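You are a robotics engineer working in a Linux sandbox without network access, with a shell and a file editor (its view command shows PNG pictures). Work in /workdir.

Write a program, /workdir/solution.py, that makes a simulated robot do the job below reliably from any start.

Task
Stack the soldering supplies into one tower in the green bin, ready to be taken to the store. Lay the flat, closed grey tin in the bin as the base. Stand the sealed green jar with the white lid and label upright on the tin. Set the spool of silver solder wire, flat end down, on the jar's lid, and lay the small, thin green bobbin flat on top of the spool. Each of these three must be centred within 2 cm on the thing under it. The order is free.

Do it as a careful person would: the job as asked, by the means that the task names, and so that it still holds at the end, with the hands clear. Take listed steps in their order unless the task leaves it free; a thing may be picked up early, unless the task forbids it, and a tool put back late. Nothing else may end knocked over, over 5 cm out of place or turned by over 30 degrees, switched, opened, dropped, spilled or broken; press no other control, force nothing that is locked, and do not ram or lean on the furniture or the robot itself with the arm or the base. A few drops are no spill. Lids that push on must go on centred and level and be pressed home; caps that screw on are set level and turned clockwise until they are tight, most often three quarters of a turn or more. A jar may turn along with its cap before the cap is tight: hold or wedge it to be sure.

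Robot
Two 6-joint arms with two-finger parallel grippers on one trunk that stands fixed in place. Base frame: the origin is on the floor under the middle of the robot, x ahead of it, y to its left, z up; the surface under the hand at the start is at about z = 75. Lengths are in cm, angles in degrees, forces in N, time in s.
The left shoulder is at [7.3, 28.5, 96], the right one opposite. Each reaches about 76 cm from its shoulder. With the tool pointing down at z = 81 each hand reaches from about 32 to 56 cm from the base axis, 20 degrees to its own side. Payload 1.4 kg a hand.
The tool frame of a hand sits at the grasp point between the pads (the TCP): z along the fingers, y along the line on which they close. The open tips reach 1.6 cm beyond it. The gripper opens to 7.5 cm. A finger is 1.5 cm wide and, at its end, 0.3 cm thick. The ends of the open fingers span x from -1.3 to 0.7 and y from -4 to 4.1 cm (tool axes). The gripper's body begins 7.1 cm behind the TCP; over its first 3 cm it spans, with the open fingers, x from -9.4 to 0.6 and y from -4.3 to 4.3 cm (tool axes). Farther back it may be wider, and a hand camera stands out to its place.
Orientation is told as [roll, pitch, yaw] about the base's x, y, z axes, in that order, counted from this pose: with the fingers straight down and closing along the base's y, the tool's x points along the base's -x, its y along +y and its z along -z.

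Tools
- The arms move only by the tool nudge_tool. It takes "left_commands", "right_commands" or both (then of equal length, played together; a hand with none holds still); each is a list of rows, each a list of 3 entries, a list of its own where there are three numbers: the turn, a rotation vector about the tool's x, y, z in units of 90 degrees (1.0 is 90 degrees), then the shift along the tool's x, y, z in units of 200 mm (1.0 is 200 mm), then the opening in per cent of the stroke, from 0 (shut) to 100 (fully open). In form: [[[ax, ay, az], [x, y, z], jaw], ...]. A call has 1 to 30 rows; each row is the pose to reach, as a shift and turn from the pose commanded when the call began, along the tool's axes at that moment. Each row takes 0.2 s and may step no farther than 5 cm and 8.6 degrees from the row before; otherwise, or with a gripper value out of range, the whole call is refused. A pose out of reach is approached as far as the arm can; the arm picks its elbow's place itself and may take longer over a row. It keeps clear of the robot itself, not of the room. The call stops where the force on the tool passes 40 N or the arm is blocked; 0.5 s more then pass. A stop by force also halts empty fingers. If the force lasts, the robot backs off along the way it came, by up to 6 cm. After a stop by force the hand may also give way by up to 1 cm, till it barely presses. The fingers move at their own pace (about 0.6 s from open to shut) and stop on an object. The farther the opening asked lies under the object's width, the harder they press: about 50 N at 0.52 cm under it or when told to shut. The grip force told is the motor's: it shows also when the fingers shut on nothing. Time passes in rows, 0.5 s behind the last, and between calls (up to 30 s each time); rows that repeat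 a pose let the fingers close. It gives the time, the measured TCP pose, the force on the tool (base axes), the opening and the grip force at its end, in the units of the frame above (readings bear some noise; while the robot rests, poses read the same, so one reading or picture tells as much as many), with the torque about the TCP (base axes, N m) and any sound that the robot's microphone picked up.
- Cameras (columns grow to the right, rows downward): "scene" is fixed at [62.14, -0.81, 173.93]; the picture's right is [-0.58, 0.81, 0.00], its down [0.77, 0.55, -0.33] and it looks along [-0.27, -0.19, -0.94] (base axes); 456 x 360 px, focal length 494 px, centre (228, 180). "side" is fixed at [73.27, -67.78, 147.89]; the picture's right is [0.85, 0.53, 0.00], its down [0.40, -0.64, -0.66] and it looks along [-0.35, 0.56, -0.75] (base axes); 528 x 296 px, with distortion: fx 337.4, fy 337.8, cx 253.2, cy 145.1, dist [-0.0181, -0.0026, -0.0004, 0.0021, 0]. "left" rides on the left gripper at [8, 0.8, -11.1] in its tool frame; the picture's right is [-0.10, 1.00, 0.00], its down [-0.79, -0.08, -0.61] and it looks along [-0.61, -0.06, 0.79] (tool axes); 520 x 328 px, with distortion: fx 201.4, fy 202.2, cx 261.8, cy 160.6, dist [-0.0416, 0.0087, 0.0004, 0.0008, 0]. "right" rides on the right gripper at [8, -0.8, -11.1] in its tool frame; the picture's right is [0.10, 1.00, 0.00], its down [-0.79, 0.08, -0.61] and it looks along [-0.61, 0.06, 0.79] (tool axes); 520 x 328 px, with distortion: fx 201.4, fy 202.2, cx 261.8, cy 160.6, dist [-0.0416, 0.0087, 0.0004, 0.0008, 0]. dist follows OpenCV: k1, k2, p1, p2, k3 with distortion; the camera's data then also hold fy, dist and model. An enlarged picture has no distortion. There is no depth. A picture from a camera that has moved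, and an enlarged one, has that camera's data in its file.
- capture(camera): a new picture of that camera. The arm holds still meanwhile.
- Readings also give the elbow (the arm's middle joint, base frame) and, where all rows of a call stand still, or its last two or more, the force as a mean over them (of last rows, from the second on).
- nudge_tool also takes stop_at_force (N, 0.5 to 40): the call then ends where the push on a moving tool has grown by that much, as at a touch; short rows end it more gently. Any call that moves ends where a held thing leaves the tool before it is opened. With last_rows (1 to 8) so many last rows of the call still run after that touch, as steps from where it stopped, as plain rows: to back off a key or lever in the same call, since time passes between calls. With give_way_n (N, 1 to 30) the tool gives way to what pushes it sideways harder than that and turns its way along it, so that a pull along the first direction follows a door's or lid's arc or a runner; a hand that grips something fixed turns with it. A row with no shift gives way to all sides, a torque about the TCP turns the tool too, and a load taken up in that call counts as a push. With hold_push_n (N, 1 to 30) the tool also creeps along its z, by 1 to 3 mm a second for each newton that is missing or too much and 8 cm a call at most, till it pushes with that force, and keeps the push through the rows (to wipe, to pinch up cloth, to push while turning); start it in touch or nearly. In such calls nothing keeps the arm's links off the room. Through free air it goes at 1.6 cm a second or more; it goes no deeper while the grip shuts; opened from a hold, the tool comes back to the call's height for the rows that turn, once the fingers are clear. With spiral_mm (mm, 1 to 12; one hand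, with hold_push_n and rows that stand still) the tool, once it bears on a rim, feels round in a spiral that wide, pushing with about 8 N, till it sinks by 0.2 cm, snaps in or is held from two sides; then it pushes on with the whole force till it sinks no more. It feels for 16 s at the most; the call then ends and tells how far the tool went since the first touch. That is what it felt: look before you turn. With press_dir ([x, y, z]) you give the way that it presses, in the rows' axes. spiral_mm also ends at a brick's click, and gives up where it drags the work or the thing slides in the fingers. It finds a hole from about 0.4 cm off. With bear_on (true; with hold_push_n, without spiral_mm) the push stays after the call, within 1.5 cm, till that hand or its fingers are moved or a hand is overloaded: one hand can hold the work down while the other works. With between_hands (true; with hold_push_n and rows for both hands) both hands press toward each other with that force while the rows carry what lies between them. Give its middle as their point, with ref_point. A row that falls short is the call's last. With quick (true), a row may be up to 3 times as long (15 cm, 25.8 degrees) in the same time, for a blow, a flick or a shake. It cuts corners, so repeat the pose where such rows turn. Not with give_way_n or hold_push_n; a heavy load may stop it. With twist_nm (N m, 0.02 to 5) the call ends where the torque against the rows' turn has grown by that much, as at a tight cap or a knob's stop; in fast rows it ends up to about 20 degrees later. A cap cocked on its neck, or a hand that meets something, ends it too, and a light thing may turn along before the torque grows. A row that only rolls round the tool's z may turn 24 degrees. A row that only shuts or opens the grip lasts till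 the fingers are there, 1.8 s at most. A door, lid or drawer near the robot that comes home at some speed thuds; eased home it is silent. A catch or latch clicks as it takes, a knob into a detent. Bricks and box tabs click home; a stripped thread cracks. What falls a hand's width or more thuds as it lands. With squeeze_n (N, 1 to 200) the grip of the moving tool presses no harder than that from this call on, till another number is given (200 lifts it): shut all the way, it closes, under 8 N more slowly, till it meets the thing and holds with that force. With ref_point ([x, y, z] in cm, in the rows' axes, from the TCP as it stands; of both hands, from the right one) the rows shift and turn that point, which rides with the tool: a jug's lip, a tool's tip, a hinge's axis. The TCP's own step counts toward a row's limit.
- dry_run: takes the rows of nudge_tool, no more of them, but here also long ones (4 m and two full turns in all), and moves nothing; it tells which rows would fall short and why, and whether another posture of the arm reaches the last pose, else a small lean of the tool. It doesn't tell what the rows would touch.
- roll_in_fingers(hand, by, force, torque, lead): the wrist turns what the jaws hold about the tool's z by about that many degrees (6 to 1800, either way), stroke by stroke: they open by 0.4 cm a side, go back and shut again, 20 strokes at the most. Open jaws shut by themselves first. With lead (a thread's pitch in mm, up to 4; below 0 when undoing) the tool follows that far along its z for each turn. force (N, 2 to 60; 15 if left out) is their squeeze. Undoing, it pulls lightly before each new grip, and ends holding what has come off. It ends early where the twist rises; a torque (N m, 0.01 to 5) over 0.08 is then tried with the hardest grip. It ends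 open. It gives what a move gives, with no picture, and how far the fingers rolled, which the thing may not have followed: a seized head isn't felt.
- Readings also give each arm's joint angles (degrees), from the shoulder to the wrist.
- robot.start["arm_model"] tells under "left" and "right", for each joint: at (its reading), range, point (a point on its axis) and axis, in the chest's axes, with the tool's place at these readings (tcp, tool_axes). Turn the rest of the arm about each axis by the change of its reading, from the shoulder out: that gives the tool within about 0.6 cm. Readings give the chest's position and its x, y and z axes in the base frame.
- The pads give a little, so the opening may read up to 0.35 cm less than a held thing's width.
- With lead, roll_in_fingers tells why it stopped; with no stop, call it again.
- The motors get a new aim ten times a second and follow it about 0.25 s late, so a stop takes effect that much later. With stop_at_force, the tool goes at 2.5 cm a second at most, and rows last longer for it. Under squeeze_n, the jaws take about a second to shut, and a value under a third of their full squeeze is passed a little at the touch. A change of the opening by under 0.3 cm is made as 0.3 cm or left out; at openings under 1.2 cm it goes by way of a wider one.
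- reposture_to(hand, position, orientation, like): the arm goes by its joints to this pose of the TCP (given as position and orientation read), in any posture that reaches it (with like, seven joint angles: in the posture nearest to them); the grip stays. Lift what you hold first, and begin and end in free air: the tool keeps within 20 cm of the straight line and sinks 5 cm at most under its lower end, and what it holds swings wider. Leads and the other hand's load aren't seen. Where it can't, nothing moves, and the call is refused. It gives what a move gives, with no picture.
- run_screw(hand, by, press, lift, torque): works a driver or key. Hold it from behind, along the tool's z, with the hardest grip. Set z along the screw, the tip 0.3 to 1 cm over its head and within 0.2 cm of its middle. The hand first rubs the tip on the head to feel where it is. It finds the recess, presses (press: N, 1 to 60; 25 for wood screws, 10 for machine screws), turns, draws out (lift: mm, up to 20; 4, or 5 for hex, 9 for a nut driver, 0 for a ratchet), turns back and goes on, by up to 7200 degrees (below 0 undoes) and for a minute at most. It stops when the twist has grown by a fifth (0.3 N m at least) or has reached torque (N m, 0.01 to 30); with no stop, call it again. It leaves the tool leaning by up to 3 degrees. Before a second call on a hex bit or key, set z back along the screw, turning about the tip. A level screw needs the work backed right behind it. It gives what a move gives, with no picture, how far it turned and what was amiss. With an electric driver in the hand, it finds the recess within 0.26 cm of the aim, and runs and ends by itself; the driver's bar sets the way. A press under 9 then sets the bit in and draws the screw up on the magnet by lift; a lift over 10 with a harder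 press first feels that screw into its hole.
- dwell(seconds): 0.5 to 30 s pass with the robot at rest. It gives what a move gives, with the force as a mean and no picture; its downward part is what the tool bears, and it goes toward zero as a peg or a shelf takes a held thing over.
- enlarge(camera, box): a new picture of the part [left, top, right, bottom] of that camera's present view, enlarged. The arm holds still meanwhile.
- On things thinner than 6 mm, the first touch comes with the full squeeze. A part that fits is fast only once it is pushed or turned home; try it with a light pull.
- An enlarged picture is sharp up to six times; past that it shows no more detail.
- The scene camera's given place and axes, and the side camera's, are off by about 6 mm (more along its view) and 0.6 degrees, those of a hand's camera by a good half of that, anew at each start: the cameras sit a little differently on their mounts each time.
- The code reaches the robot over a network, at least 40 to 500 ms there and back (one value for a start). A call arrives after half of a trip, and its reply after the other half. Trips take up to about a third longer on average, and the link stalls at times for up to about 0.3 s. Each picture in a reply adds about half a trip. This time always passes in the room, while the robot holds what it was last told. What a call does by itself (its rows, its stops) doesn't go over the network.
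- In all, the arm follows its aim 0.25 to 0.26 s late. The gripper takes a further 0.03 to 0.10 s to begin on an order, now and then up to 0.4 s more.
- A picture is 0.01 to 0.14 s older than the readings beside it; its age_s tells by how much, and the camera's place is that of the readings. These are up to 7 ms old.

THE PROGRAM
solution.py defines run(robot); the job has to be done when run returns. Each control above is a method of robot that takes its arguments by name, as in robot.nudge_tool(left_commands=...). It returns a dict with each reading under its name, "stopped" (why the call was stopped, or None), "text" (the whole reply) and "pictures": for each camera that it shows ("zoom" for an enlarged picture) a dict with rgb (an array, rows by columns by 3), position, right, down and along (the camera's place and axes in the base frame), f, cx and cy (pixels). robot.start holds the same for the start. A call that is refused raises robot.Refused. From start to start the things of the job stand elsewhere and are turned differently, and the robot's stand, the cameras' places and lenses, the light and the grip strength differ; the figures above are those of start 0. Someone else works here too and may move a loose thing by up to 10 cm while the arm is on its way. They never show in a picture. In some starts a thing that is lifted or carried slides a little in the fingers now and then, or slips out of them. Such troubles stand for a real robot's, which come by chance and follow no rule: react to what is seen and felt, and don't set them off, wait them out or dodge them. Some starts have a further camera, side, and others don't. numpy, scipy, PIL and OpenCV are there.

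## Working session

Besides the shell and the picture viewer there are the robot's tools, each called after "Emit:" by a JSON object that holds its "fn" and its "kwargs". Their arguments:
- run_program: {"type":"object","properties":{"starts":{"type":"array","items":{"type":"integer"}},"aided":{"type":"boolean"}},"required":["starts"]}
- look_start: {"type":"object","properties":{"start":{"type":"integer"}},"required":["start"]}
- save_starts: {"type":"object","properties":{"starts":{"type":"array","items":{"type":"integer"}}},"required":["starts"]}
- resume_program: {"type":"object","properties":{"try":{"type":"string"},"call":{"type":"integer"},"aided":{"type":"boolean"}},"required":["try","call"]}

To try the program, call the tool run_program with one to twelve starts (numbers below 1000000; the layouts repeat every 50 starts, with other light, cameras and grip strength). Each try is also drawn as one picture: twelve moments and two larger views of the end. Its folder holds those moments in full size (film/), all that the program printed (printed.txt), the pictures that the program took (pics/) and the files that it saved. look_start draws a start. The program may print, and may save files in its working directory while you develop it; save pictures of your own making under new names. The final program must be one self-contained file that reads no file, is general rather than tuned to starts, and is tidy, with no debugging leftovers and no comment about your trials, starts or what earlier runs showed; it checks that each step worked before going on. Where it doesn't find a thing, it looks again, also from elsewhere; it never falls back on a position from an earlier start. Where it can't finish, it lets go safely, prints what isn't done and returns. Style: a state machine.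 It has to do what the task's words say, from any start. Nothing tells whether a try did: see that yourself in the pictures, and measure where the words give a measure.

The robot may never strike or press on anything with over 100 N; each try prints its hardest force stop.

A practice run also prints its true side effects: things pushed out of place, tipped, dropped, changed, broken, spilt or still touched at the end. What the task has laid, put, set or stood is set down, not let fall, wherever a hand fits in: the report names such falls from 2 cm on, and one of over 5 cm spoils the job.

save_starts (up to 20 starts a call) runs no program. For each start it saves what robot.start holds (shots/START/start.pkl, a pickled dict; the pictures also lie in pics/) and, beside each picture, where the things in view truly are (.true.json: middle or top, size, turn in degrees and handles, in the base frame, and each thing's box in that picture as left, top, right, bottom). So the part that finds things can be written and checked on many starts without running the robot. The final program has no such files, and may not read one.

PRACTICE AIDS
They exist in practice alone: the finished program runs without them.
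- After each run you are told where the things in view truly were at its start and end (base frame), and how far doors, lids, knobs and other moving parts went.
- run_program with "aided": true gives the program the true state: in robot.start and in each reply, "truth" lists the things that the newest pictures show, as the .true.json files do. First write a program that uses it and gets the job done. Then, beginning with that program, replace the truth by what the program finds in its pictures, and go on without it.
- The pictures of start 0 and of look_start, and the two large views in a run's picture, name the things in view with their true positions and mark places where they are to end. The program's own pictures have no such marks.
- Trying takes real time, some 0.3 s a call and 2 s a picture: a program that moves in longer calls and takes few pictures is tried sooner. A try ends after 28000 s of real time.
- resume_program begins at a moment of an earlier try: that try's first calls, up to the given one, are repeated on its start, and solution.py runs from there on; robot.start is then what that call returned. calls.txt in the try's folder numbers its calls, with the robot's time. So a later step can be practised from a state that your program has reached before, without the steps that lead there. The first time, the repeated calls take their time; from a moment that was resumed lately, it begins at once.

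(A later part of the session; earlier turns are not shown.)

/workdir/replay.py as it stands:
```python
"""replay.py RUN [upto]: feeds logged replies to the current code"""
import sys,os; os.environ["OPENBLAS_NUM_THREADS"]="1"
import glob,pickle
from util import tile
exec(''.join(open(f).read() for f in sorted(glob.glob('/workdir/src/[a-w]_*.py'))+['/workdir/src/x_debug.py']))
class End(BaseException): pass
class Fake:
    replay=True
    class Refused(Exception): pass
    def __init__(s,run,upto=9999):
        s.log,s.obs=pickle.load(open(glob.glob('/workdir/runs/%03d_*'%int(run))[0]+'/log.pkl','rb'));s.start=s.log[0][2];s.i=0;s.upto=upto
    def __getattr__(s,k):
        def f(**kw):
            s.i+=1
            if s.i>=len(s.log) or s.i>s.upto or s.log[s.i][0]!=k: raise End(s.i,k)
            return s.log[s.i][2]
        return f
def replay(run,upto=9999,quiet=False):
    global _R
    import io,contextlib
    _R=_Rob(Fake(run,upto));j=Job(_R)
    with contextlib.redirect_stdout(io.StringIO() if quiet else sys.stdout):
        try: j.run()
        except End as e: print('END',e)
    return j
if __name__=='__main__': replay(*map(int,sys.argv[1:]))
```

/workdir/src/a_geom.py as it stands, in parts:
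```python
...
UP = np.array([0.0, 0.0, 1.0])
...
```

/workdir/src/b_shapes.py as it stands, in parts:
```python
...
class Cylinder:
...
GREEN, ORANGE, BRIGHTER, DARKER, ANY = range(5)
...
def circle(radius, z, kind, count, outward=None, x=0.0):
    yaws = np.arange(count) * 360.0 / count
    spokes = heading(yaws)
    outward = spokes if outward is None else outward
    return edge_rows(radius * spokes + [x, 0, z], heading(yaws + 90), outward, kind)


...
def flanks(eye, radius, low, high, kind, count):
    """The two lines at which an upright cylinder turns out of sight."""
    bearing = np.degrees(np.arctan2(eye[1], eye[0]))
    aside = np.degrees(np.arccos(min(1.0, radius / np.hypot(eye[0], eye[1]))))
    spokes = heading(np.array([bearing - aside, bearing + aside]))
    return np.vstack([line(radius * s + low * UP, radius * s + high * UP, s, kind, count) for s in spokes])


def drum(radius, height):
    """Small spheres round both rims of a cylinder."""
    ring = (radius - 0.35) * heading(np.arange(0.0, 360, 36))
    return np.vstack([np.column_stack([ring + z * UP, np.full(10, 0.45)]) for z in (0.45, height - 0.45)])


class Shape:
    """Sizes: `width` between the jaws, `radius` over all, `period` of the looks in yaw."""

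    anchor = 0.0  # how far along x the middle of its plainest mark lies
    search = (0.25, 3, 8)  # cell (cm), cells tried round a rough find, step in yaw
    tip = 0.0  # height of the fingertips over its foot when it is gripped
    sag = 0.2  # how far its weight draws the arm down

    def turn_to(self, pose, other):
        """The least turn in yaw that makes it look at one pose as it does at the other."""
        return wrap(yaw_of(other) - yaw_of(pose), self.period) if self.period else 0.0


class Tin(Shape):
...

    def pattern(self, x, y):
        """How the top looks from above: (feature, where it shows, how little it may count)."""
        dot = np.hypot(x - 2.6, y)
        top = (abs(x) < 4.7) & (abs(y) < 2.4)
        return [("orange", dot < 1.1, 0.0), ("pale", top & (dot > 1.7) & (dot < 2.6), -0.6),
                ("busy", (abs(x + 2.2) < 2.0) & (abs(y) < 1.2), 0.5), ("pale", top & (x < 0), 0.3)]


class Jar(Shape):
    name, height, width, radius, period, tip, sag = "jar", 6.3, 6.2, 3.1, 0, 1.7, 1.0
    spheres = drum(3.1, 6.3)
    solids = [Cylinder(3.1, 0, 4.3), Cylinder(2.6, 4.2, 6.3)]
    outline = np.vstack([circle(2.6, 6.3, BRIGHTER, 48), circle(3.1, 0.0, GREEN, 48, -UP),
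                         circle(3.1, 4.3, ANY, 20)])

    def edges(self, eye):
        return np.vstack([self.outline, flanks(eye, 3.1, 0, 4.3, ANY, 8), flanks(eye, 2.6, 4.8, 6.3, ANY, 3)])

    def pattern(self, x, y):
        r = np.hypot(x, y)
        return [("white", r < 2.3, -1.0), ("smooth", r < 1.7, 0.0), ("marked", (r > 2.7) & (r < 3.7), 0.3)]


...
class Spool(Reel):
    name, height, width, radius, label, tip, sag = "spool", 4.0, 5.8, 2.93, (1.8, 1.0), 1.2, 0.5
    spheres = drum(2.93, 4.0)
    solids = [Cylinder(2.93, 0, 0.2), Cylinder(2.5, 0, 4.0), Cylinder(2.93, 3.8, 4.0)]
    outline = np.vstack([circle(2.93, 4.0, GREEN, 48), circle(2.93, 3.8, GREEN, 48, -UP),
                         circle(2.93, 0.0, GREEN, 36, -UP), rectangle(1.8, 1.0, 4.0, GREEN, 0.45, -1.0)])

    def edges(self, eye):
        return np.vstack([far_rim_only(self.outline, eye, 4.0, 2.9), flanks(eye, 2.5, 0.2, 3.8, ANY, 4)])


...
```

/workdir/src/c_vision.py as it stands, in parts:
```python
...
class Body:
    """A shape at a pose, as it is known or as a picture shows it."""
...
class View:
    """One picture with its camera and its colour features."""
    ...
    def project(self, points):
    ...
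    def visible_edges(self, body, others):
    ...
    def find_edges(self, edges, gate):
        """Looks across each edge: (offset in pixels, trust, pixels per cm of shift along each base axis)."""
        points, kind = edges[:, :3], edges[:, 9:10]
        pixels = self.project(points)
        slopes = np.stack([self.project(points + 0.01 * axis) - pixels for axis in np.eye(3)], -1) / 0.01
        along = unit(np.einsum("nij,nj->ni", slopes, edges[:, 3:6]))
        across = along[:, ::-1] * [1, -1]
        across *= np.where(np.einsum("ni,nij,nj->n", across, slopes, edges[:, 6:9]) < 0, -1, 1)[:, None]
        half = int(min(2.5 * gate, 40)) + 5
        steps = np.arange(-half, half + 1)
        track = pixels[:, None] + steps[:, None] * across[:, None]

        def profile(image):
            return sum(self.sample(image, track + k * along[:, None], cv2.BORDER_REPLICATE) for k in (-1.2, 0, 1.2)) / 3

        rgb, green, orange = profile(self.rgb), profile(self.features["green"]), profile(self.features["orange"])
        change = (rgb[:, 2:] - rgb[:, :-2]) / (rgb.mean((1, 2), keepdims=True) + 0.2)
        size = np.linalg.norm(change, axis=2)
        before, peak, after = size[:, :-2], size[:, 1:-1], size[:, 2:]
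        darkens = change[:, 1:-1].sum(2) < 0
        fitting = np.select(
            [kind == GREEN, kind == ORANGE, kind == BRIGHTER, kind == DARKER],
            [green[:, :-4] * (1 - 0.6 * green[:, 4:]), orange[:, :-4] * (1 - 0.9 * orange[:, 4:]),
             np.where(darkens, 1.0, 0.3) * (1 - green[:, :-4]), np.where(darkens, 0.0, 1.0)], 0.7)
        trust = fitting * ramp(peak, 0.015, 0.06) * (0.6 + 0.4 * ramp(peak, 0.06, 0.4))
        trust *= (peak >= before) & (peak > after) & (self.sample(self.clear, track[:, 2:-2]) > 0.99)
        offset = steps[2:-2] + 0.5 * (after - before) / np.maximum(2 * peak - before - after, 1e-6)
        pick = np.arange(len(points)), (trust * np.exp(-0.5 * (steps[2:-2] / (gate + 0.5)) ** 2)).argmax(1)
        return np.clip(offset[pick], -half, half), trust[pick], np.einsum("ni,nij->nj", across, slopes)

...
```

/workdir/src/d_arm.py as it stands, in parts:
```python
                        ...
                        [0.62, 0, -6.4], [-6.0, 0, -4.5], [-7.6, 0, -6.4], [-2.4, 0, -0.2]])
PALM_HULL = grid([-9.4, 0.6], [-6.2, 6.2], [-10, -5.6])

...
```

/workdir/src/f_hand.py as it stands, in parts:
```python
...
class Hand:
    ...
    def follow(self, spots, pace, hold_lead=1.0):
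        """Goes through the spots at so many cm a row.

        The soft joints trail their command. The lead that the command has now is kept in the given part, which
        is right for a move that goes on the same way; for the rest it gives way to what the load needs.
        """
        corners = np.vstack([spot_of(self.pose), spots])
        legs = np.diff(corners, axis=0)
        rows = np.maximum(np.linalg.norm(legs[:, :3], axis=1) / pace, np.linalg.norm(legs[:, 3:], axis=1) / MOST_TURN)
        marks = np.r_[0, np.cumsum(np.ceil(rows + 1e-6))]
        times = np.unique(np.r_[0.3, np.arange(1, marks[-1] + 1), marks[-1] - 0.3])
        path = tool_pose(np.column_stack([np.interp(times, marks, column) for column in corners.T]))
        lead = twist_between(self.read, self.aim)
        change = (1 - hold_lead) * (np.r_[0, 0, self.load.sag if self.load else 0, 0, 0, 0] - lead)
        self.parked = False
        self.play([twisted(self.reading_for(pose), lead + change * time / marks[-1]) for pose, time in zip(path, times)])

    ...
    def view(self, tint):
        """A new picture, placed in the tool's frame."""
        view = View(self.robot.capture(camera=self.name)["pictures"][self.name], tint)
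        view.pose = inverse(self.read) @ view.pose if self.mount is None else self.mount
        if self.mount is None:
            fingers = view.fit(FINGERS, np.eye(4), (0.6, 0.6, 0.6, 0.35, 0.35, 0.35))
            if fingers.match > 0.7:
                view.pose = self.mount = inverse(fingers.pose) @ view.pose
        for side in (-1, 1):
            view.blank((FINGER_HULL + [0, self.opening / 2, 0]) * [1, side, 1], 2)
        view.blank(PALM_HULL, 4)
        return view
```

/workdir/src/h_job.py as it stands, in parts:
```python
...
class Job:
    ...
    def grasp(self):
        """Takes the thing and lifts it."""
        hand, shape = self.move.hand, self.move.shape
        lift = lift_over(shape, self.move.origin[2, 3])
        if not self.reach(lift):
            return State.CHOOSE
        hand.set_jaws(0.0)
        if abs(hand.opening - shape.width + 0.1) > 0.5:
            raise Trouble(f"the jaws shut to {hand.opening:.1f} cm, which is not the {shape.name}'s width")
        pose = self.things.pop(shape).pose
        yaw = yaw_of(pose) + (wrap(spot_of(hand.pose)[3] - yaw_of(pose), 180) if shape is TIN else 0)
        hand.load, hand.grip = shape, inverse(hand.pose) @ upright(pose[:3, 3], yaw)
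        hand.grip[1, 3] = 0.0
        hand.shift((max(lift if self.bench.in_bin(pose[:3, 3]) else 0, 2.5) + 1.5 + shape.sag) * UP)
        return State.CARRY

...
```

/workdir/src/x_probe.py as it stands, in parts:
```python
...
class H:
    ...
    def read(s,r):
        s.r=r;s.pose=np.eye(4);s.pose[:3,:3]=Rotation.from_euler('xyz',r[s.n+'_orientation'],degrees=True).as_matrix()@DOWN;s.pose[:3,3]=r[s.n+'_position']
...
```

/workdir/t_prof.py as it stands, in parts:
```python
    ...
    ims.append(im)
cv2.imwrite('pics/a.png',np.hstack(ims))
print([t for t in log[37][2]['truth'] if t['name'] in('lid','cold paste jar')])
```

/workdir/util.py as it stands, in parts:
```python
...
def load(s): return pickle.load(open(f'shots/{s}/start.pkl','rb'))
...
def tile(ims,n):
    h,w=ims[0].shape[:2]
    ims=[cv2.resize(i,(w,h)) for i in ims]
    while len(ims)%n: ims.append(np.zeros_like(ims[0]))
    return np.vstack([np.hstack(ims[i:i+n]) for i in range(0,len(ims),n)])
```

```bash
cd /workdir && cp -r src src_v1 && python3 - <<'E'
import re
p='src/b_shapes.py';s=open(p).read()
old=s[s.index("class Jar(Shape):"):s.index("    def pattern(self, x, y):\n        r = np.hypot(x, y)\n        return [(\"white\"")]
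new='''class Jar(Shape):
    name, height, width, radius, period, tip, weight = "jar", 6.3, 6.2, 3.1, 0, 1.7, 5.4
    spheres = drum(3.1, 6.3)
    solids = [Cylinder(3.1, 0.2, 4.0), Cylinder(2.6, 0, 6.3)]
    outline = np.vstack([circle(2.6, 6.3, BRIGHTER, 48), circle(2.6, 4.8, BRIGHTER, 36, -UP),
                         circle(3.1, 0.75, GREEN, 24, UP), circle(2.92, 0.0, GREEN, 36, -UP)])

    def edges(self, eye):
        return np.vstack([self.outline, flanks(eye, 3.1, 0.3, 3.9, ANY, 8), flanks(eye, 2.6, 4.8, 6.3, ANY, 3)])

'''
s=s.replace(old,new)
s=s.replace('    sag = 0.2  # how far its weight draws the arm down','    weight = 0.3  # N')
s=s.replace('name, height, width, radius, label, tip, sag = "spool", 4.0, 5.8, 2.93, (1.8, 1.0), 1.2, 0.5','name, height, width, radius, label, tip, weight = "spool", 4.0, 5.8, 2.93, (1.8, 1.0), 1.2, 2.7')
open(p,'w').write(s)
p='src/c_vision.py';s=open(p).read()
s=s.replace("np.where(darkens, 1.0, 0.3) * (1 - green[:, :-4])","np.where(darkens, 1.0, 0.5) * (1 - green[:, :-4])")
open(p,'w').write(s)
p='src/d_arm.py';s=open(p).read()
s=s.replace("[-6.2, 6.2], [-10, -5.6])","[-6.2, 6.2], [-10, -6.8])")
open(p,'w').write(s)
p='src/f_hand.py';s=open(p).read()
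s=s.replace("self.load.sag","0.2*self.load.weight")
open(p,'w').write(s)
p='src/h_job.py';s=open(p).read()
s=s.replace("shape.sag","0.2*shape.weight")
open(p,'w').write(s)
E
cat > rshow.py <<'E'
"""rshow.py RUN call...: replays with current code, draws what was fitted"""
import sys,os
exec(open('replay.py').read().replace("if __name__","if 0 and __name__"))
import cv2
def draw(view,rgb,bodies,k=2,text=''):
    im=cv2.resize(rgb[:,:,::-1],None,fx=k,fy=k,interpolation=cv2.INTER_CUBIC)
    m=cv2.resize(view.clear,None,fx=k,fy=k)<0.5; im[m]=im[m]*0.7+np.array([70,0,0])
    for b in bodies:
        e=view.visible_edges(b,bodies)
        if len(e):
            for p in view.project(e[:,:3]): cv2.circle(im,tuple((((p+.5)*k-.5)*16).astype(int)),16,(0,0,255),-1,cv2.LINE_AA,4)
    return im
ns=list(map(int,sys.argv[2:]));j=replay(int(sys.argv[1]),max(ns),True);log=_R.log
S={s.name:s for s in list(globals().values()) if isinstance(s,Shape) and hasattr(s,'name')}
ims=[];K=float(os.environ.get('K',1.5 if len(sys.argv)<7 else 1.1))
for n in ns:
    pic=list(log[n][2]['pictures'].values())[0];v=View(pic);B=[]
    for o in _OBS:
        if o[0]==n:
            v.pose=o[1];v.clear=np.unpackbits(o[2])[:v.clear.size].reshape(v.clear.shape).astype(np.float32);B=[Body(S[a],p) for a,p,c in o[3]]
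    im=draw(v,pic['rgb'],B,K)
    if 'CROP' in os.environ: x0,y0,x1,y1=(np.array(eval(os.environ['CROP']))*K).astype(int);im=im[y0:y1,x0:x1].copy()
    cv2.putText(im,str(n),(5,22),0,0.7,(255,0,255),2);ims.append(im)
cv2.imwrite('pics/a.png',tile(ims,int(os.environ.get('N',1 if len(ims)==1 else 2 if len(ims)<5 else 3))))
E
python3 replay.py 10 | grep look | cut -c1-220; python3 rshow.py 10 34 37 44 47
```

```text
  #3 look [-0.  -0.  -0.6] [ 0.1 -0.1 -0. ] bin m0.90 s1.0 | tin m0.92 s1.0 e+1.4,-1.1 | jar m0.84 s1.0 e+0.9,-1.2 | spo m0.79 s1.0 e+0.6,-1.1 | bob m0.96 s1.0 e+1.2,-1.1
  #4 look [ 0.4 -0.5  0.1] [ 0.4 -0.3  0. ] bin m0.65 s1.0 | tin m0.89 s1.0 e+0.9,-0.3 | jar m0.74 s1.0 e+0.9,-0.4 | bob m0.95 s1.0 e+1.0,-0.4 | spo m0.80 s1.0 e+0.9,-0.4 | tra m1.00 s1.0
  #6 look [-0.2  0.6 -0.2] [1.9 2.  0.5] bin m0.92 s0.6 e+0.1,-2.6 | tin? m0.40 s1.0 e+0.9,-0.3 | jar m0.78 s0.7 e-0.2,-1.8 | bob? m0.77 s0.2 e+1.0,-0.4 | tra? m0.52 s0.2
  #9 look [ 0.2 -0.1 -0. ] [-1.   1.6 -1.6] bin m0.87 s0.8 e+0.6,-0.3 | tin m0.92 s0.8 e+0.8,-0.5 | jar m0.75 s1.0 e+0.1,-0.5 | bob m0.76 s0.2 e+0.6,-0.2 | spo m0.92 s1.0 e+0.6,-0.8 | tra m0.92 s0.6
  #11 look [ 0.3 -0.4  0.2] [ 1.  -0.3  0.4] bin m0.99 s0.6 e+0.5,-0.3 | tin m0.85 s1.0 e+0.6,-0.4 | jar m0.84 s1.0 e+0.5,-0.3 | bob m0.97 s0.9 e+0.5,-0.3 | spo? m0.71 s0.2 e+0.6,-0.8 | tra m1.00 s0.2
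  #14 look [ 0.  -0.1 -0.1] [0.4 0.2 0. ] bin? m1.00 s0.1 e+0.5,-0.3 | tin m0.92 s1.0 e+0.5,-0.3 | jar m0.82 s1.0 e+0.4,-0.1 | bob m0.88 s0.2 e+0.6,-0.3 | spo m0.67 s0.3 e+0.6,-0.9
  #21 look [-0.  -0.  -0.1] [-0.5 -0.4  0.3] bin m0.92 s0.6 e+0.5,-0.1 | jar m0.88 s0.4 e+0.5,-0.3 | spo m0.92 s1.0 e+0.5,-0.4 | tra m0.95 s0.6 | HELD m0.91 tilt3 e+0.4,-0.1,+0.0 tt3
  #24 look [-0. -0.  0.] [-0.  0.  0.] bin m0.85 s0.6 e+0.5,-0.1 | jar m0.77 s0.3 e+0.5,-0.3 | spo m0.94 s1.0 e+0.4,-0.3 | tra m0.92 s0.6 | HELD m0.93 tilt2 e+0.5,-0.1,+0.1 tt2
  #32 look [-0.1  0.1 -0.1] [-0.1  0.2  0. ] bin m0.88 s0.7 e+0.5,-0.2 | jar m0.92 s0.5 e+0.5,-0.3 | spo m0.92 s1.0 e+0.5,-0.4 | tra m0.91 s0.5 | tin m0.91 s1.0 e+0.5,-0.1
  #34 look [-0.   0.2 -0. ] [-0.8  0.1 -0.6] bin m0.85 s0.6 e+0.5,-0.2 | jar m0.85 s1.0 e+0.5,-0.2 | bob m0.97 s1.0 e+0.6,-0.4 | spo m0.93 s1.0 e+0.5,-0.6 | tra m0.78 s0.5 | tin m0.94 s0.6 e+0.5,-0.2
  #37 look [0. 0. 0.] [ 0.  -0.2 -0. ] bin m0.85 s0.5 e+0.5,-0.2 | jar m0.86 s1.0 e+0.5,-0.2 | bob m0.95 s1.0 e+0.6,-0.4 | spo m0.93 s1.0 e+0.6,-0.7 | tra m0.70 s0.6 | tin m0.91 s0.3 e+0.6,-0.3
  #44 look [ 0.   0.1 -0. ] [-0.5  0.5  0.3] bin m1.00 s0.5 e+0.5,-0.2 | bob? m0.00 s0.1 e+0.6,-0.4 | tra m0.93 s0.6 | tin m0.97 s0.5 e+0.5,-0.2 | HELD m0.84 tilt2 e+0.3,-0.1,+0.4 tt3
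  #47 look [-0.1 -0.  -0.1] [ 0.1 -0.   0.3] bin m1.00 s0.5 e+0.5,-0.2 | tra m0.92 s0.6 | tin m1.00 s0.7 e+0.6,-0.1 | HELD m0.97 tilt4 e+0.6,+0.0,+0.0 tt4
```

View /workdir/pics/a.png

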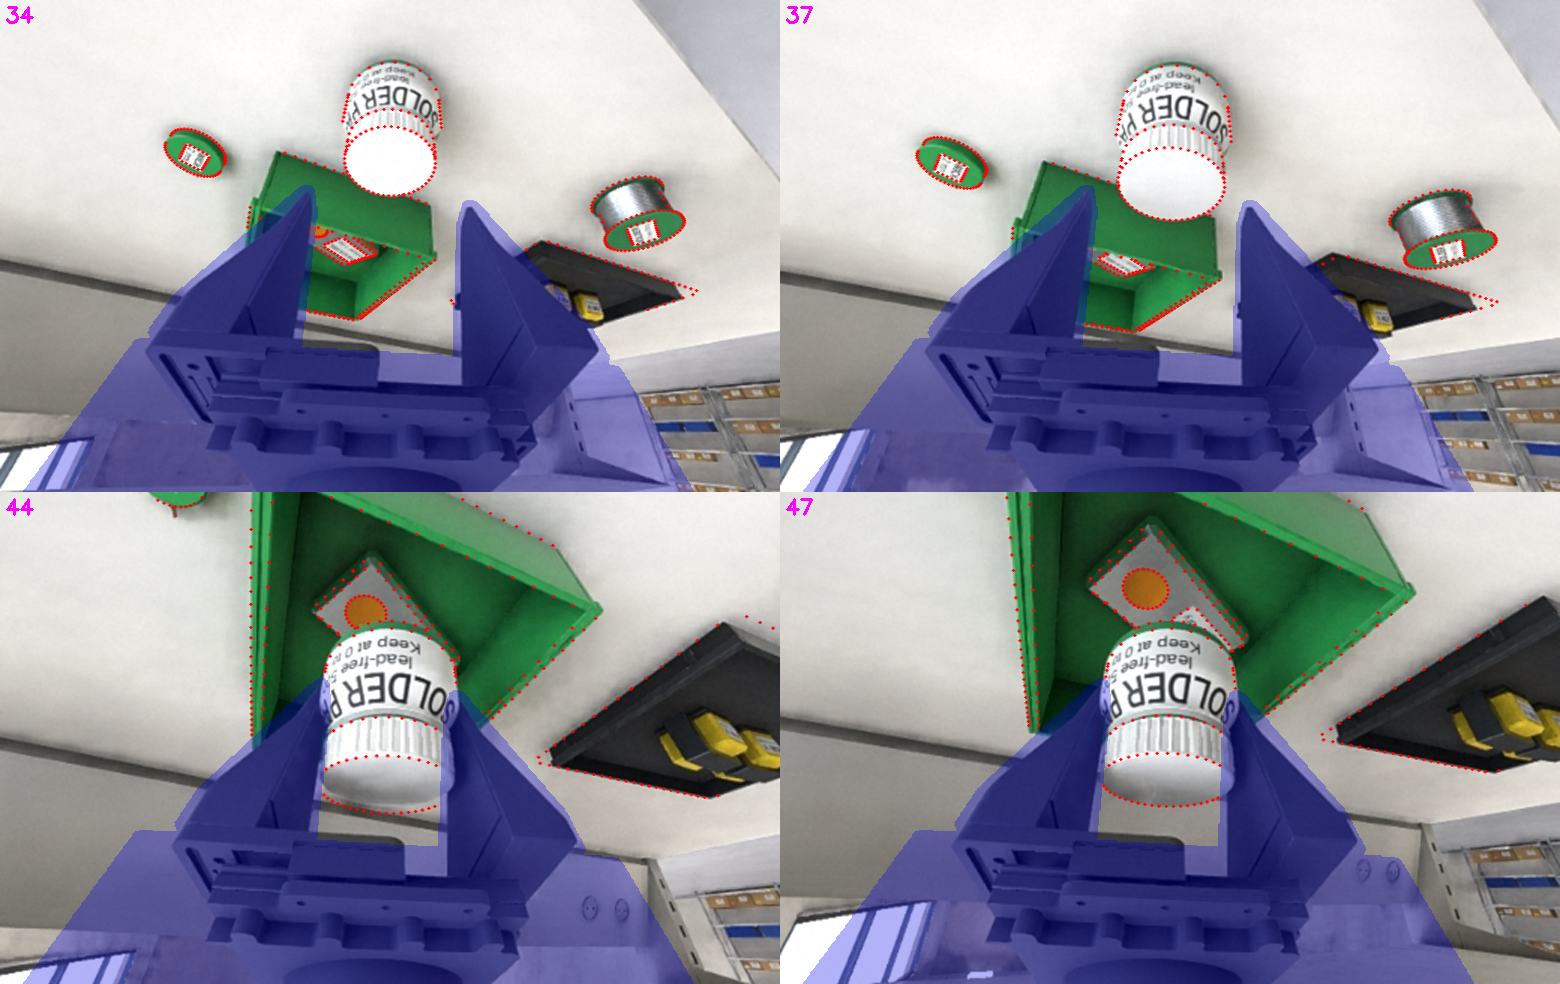

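```bash
cd /workdir && python3 rshow.py 10 6 9
```

```text
(no output)
```

View /workdir/pics/a.png

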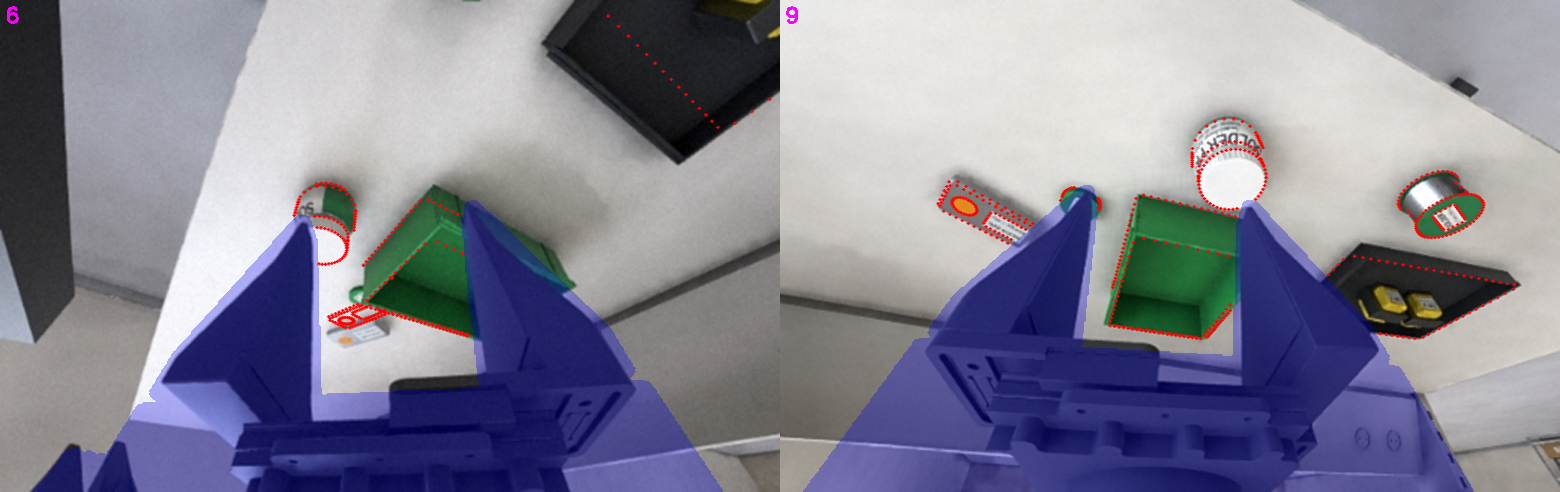

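```bash
cd /workdir && tail -12 runs/010_start0/printed.txt | cut -c1-250; grep -n -B1 -A3 "TEXT" runs/009_start0/printed.txt | cut -c1-260 | head -40; cat src/x_exp4.py
```

```text
    ~~~~~~~~~~~^^
  File "solution.py", line 1850, in fin
    h.follow(spots_at([66,-37,92],0,10),3,hold_lead=0)
    ~~~~~~~~^^^^^^^^^^^^^^^^^^^^^^^^^^^^^^^^^^^^^^^^^^
  File "solution.py", line 1802, in g
    out=f(self,*a,**k);post(self,out,*a,**k);return out
  File "solution.py", line 1292, in follow
    self.play([twisted(self.reading_for(pose), lead + change * time / marks[-1]) for pose, time in zip(path, times)])
    ~~~~~~~~~^^^^^^^^^^^^^^^^^^^^^^^^^^^^^^^^^^^^^^^^^^^^^^^^^^^^^^^^^^^^^^^^^^^^^^^^^^^^^^^^^^^^^^^^^^^^^^^^^^^^^^^^
  File "solution.py", line 1275, in play
    raise Trouble(f"the {self.name} arm stopped: {reply['stopped']}")
<run_path>.Trouble: the right arm stopped: stopped in row 5 (right hand): the arm was blocked; the commanded pose is now the measured one
33-CARRY: no room to set the tin down
34:   TEXT t: 67.3 / left_position: [26.49, 51.5, 95.07] / left_orientation: [0.2, -8.6, 34.6] / left_wrist_force: [-2.7, -3.2, -0.8] / left_moment: [0.06, -0.03, 0.0] / left_width: 7.49 / left_finger_force: 0.1 / left_joint angles: [-45.6, 7.3, 0.0, 102.6, 61
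35-  #37 r to(1) [ 53.9 -37.7  98.3  65.3  19.7   0.8] err [ 0.8 -0.2 -2. ] 2.1 lead [-0.8  0.   1.8] [0.1 2.3 0.2]
36-CARRY: no room to set the tin down
37:   TEXT t: 72.0 / left_position: [26.49, 51.5, 95.07] / left_orientation: [0.2, -8.6, 34.6] / left_wrist_force: [-1.8, -2.4, -1.8] / left_moment: [0.06, 0.03, 0.0] / left_width: 7.49 / left_finger_force: 0.0 / left_joint angles: [-45.6, 7.3, 0.0, 102.6, 61.
38-  #40 r to(1) [ 54.7 -37.9  99.3  65.2  20.2  -1.2] err [ 0.1  0.1 -2.8] 0.2 lead [-0.9 -0.   4.6] [0.2 2.5 0.1]
39-CARRY: no room to set the tin down
40:   TEXT t: 76.3 / left_position: [26.49, 51.5, 95.07] / left_orientation: [0.2, -8.6, 34.6] / left_wrist_force: [-2.0, -2.7, -1.2] / left_moment: [0.05, 0.01, 0.02] / left_width: 7.49 / left_finger_force: 0.1 / left_joint angles: [-45.6, 7.3, 0.0, 102.6, 61
41-  #43 r to(1) [ 54.8 -37.8  99.5  65.4  20.2  -1.4] err [-0.1 -0.  -2.9] 0.1 lead [-0.8  0.   7.5] [0.2 2.5 0.2]
42-CARRY: no room to set the tin down
43:   TEXT t: 80.9 / left_position: [26.49, 51.5, 95.07] / left_orientation: [0.2, -8.6, 34.6] / left_wrist_force: [-2.1, -2.7, -1.5] / left_moment: [0.05, 0.0, 0.01] / left_width: 7.49 / left_finger_force: 0.0 / left_joint angles: [-45.6, 7.3, 0.0, 102.6, 61.
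44-  #46 r to(1) [ 54.6 -37.9  99.6  65.3  20.2  -1.3] err [-0.3  0.1 -2.7] 0.2 lead [-0.5 -0.  10.2] [0.4 2.3 0.1]
45-CARRY: no room to set the tin down
46:   TEXT t: 85.5 / left_position: [26.49, 51.5, 95.07] / left_orientation: [0.2, -8.6, 34.6] / left_wrist_force: [-2.4, -3.0, -1.1] / left_moment: [0.04, 0.03, 0.07] / left_width: 7.49 / left_finger_force: 0.0 / left_joint angles: [-45.6, 7.3, 0.0, 102.6, 61
47-  #49 r to(1) [ 54.4 -37.8  99.9  65.3  20.   -1.3] err [-0.2 -0.1 -2.6] 0.3 lead [-0.4  0.  12.8] [0.4 2.6 0.2]
48-CARRY: no room to set the tin down
49:   TEXT t: 89.8 / left_position: [26.49, 51.5, 95.07] / left_orientation: [0.2, -8.6, 34.6] / left_wrist_force: [-1.7, -3.2, -1.4] / left_moment: [0.01, -0.05, 0.02] / left_width: 7.49 / left_finger_force: 0.1 / left_joint angles: [-45.6, 7.3, 0.0, 102.6, 6
50-  #52 r to(1) [ 54.2 -37.9 100.2  65.2  20.1  -1.6] err [-0.3  0.1 -2.5] 0.2 lead [-0.1 -0.  15.4] [0.4 2.7 0.4]
51-CARRY: no room to set the tin down
52:   TEXT t: 94.3 / left_position: [26.49, 51.5, 95.07] / left_orientation: [0.2, -8.6, 34.6] / left_wrist_force: [-3.0, -3.2, -2.0] / left_moment: [0.04, -0.01, 0.02] / left_width: 7.49 / left_finger_force: 0.2 / left_joint angles: [-45.6, 7.3, 0.0, 102.6, 6
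53-  #55 r to(1) [ 53.9 -37.8 100.7  65.1  20.1  -1.7] err [ 0.3  0.  -2.5] 1.1 lead [-0.4 -0.1 17.8] [0.5 3.8 0.3]
54-CARRY: no room to set the tin down
55:   TEXT t: 98.9 / left_position: [26.49, 51.5, 95.07] / left_orientation: [0.2, -8.6, 34.6] / left_wrist_force: [-2.2, -1.8, -1.5] / left_moment: [0.07, -0.02, 0.04] / left_width: 7.49 / left_finger_force: 0.1 / left_joint angles: [-45.6, 7.3, 0.0, 102.6, 6
56-  #58 r to(1) [ 54.2 -37.8 101.2  65.2  20.5  -2.7] err [-0.6  0.1 -2.7] 0.6 lead [ 0.2 -0.2 20.5] [0.4 3.2 0.5]
57-CARRY: no room to set the tin down
58:   TEXT t: 103.3 / left_position: [26.49, 51.5, 95.07] / left_orientation: [0.2, -8.6, 34.6] / left_wrist_force: [-3.0, -2.6, -1.6] / left_moment: [0.01, -0.01, 0.04] / left_width: 7.49 / left_finger_force: 0.1 / left_joint angles: [-45.6, 7.3, 0.0, 102.6, 
59-  #61 r to(1) [ 53.6 -37.6 101.5  64.9  20.3  -2.2] err [ 0.  -0.  -2.9] 0.2 lead [ 0.1 -0.1 23.4] [0.5 3.4 0.6]
60-CARRY: no room to set the tin down
61:   TEXT t: 107.7 / left_position: [26.49, 51.5, 95.07] / left_orientation: [0.2, -8.6, 34.6] / left_wrist_force: [-2.6, -2.9, -1.5] / left_moment: [0.01, -0.02, -0.01] / left_width: 7.49 / left_finger_force: 0.1 / left_joint angles: [-45.6, 7.3, 0.0, 102.6,
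62-  #64 r to(1) [ 53.7 -37.7 101.7  64.9  20.5  -2.5] err [ 0.   0.1 -2.5] 0.7 lead [ 0.1 -0.3 25.8] [0.6 4.3 0.4]
63-CARRY: no room to set the tin down
64:   TEXT t: 112.1 / left_position: [26.49, 51.5, 95.07] / left_orientation: [0.2, -8.6, 34.6] / left_wrist_force: [-1.9, -3.1, -1.1] / left_moment: [0.0, 0.0, 0.06] / left_width: 7.49 / left_finger_force: 0.0 / left_joint angles: [-45.6, 7.3, 0.0, 102.6, 61.
65-  #67 r to(1) [ 53.6 -37.6 102.2  65.   20.6  -3. ] err [ 0.  -0.  -2.9] 0.3 lead [ 0.1 -0.2 28.7] [0.6 4.3 0.4]
66-CARRY: no room to set the tin down
67-Not done: the tin is not in its place in the tower.
MOST_TROUBLES=0
_fin=Job.finish
def fin(self):
    h=self.hands[1];r=self.robot
    def dr(): print('DRY',{k:v for k,v in r.dry_run(right_commands=[[[0,0,0],[0,0,0],100*h.jaw/7.5]]).items() if k!='truth'},'aim',h.aim[:3,3],'read',h.read[:3,3])
    dr()
    if h.load:
        h.shift(np.array([0,0,75.0-h.pose[2,3]]))
        h.set_jaws(7.5);print(_R.last['text'][-200:]);h.load=None
    h.shift(8*UP)
    h.follow(spots_at([50,-37,88],0,10),3,hold_lead=0)
    h.follow(spots_at([66,-37,92],0,10),3,hold_lead=0)
    h.play([shifted(h.aim,[-3*k,0,0]) for k in range(1,7)]);print('after oor',twist_between(h.read,h.aim))
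    o=Rotation.from_matrix(h.read[:3,:3]@TOOL_AT_ZERO).as_euler('xyz',degrees=True)
    out=r.reposture_to(hand='right',position=h.read[:3,3].tolist(),orientation=o.tolist(),like=_R.last['right_joint angles']);print(out['text'][-300:]);h.aim=h.read;h.take_readings(out)
    h.follow(spots_at([50,-37,88],0,10),3,hold_lead=0)
Job.finish=fin
```

```bash
cd /workdir && python3 - <<'E'
import pickle
log,obs=pickle.load(open('runs/009_start0/log.pkl','rb'))
for n in (37,40,46,67):
    k,kw,o=log[n];print(n,o['right_wrist_force'],o['right_joint angles'],o['text'].split('right_elbow')[-1][25:700].replace('\n',' / '));print([k for k in o if not k.startswith(('left','right_'))])
log,obs=pickle.load(open('runs/010_start0/log.pkl','rb'))
k,kw,o=log[-1];print(o['right_position'],o['right_wrist_force'],o['text'].split('right_elbow')[-1][25:700])
E
```

```text
Traceback (most recent call last):
  File "<stdin>", line 2, in <module>
FileNotFoundError: [Errno 2] No such file or directory: 'runs/009_start0/log.pkl'
```

```bash
cd /workdir && ls runs/009_start0; sed -n '37p;40p;67p' runs/009_start0/calls.txt | cut -c1-400; python3 - <<'E'
import pickle
log,obs=pickle.load(open('runs/010_start0/log.pkl','rb'))
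k,kw,o=log[-1];print(o['right_position'],o['right_wrist_force'],o['text'].split('right_elbow')[-1][25:900]);print(list(o))
print(log[50][2]['text'].split('right_elbow')[-1][25:900])
E
du -sh runs/*
```

```text
calls.txt
film
film.png
pics
printed.txt
solution.py
37 67.3 s nudge_tool
40 72.0 s nudge_tool
67 112.1 s nudge_tool
[57.34, -37.58, 90.59] [-3.6, 0.6, -1.1] 
right hand out of reach, approached as far as the arm can: row 4 (row 4: the arm can't take that pose from this posture; short by 1.4 cm and 0.0 degrees)
right joints allow a turn about the tool's z of: [130.0, -110.0]
the right forearm leant on something, up to 10 N
chest position: [-0.01, 0.01, 96.0]
chest axes: [[1.0, 0.0, 0.0], [0.0, 1.0, 0.0], [0.0, 0.0, 1.0]]
stops so far: 1
stopped in row 5 (right hand): the arm was blocked; the commanded pose is now the measured one
['stopped', 'text', 't', 'left_position', 'left_orientation', 'left_wrist_force', 'left_moment', 'left_width', 'left_finger_force', 'left_joint angles', 'left_elbow', 'right_position', 'right_orientation', 'right_wrist_force', 'right_moment', 'right_width', 'right_finger_force', 'right_joint angles', 'right_elbow', 'right hand out of reach, approached as far as the arm can', "right joints allow a turn about the tool's z of", 'the right forearm leant on something, up to 10 N', 'chest position', 'chest axes', 'stops so far', 'stopped in row 5 (right hand)', 'truth', 'pictures']

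right joints allow a turn about the tool's z of: [120.0, -120.0]
chest position: [0.0, 0.01, 96.0]
chest axes: [[1.0, 0.0, -0.0001], [0.0, 1.0, 0.0], [0.0001, 0.0, 1.0]]
6.4M	runs/004_start0
30M	runs/005_start4
13M	runs/006_start37
13M	runs/007_start37
11M	runs/008_start37
5.7M	runs/009_start0
26M	runs/010_start0
```

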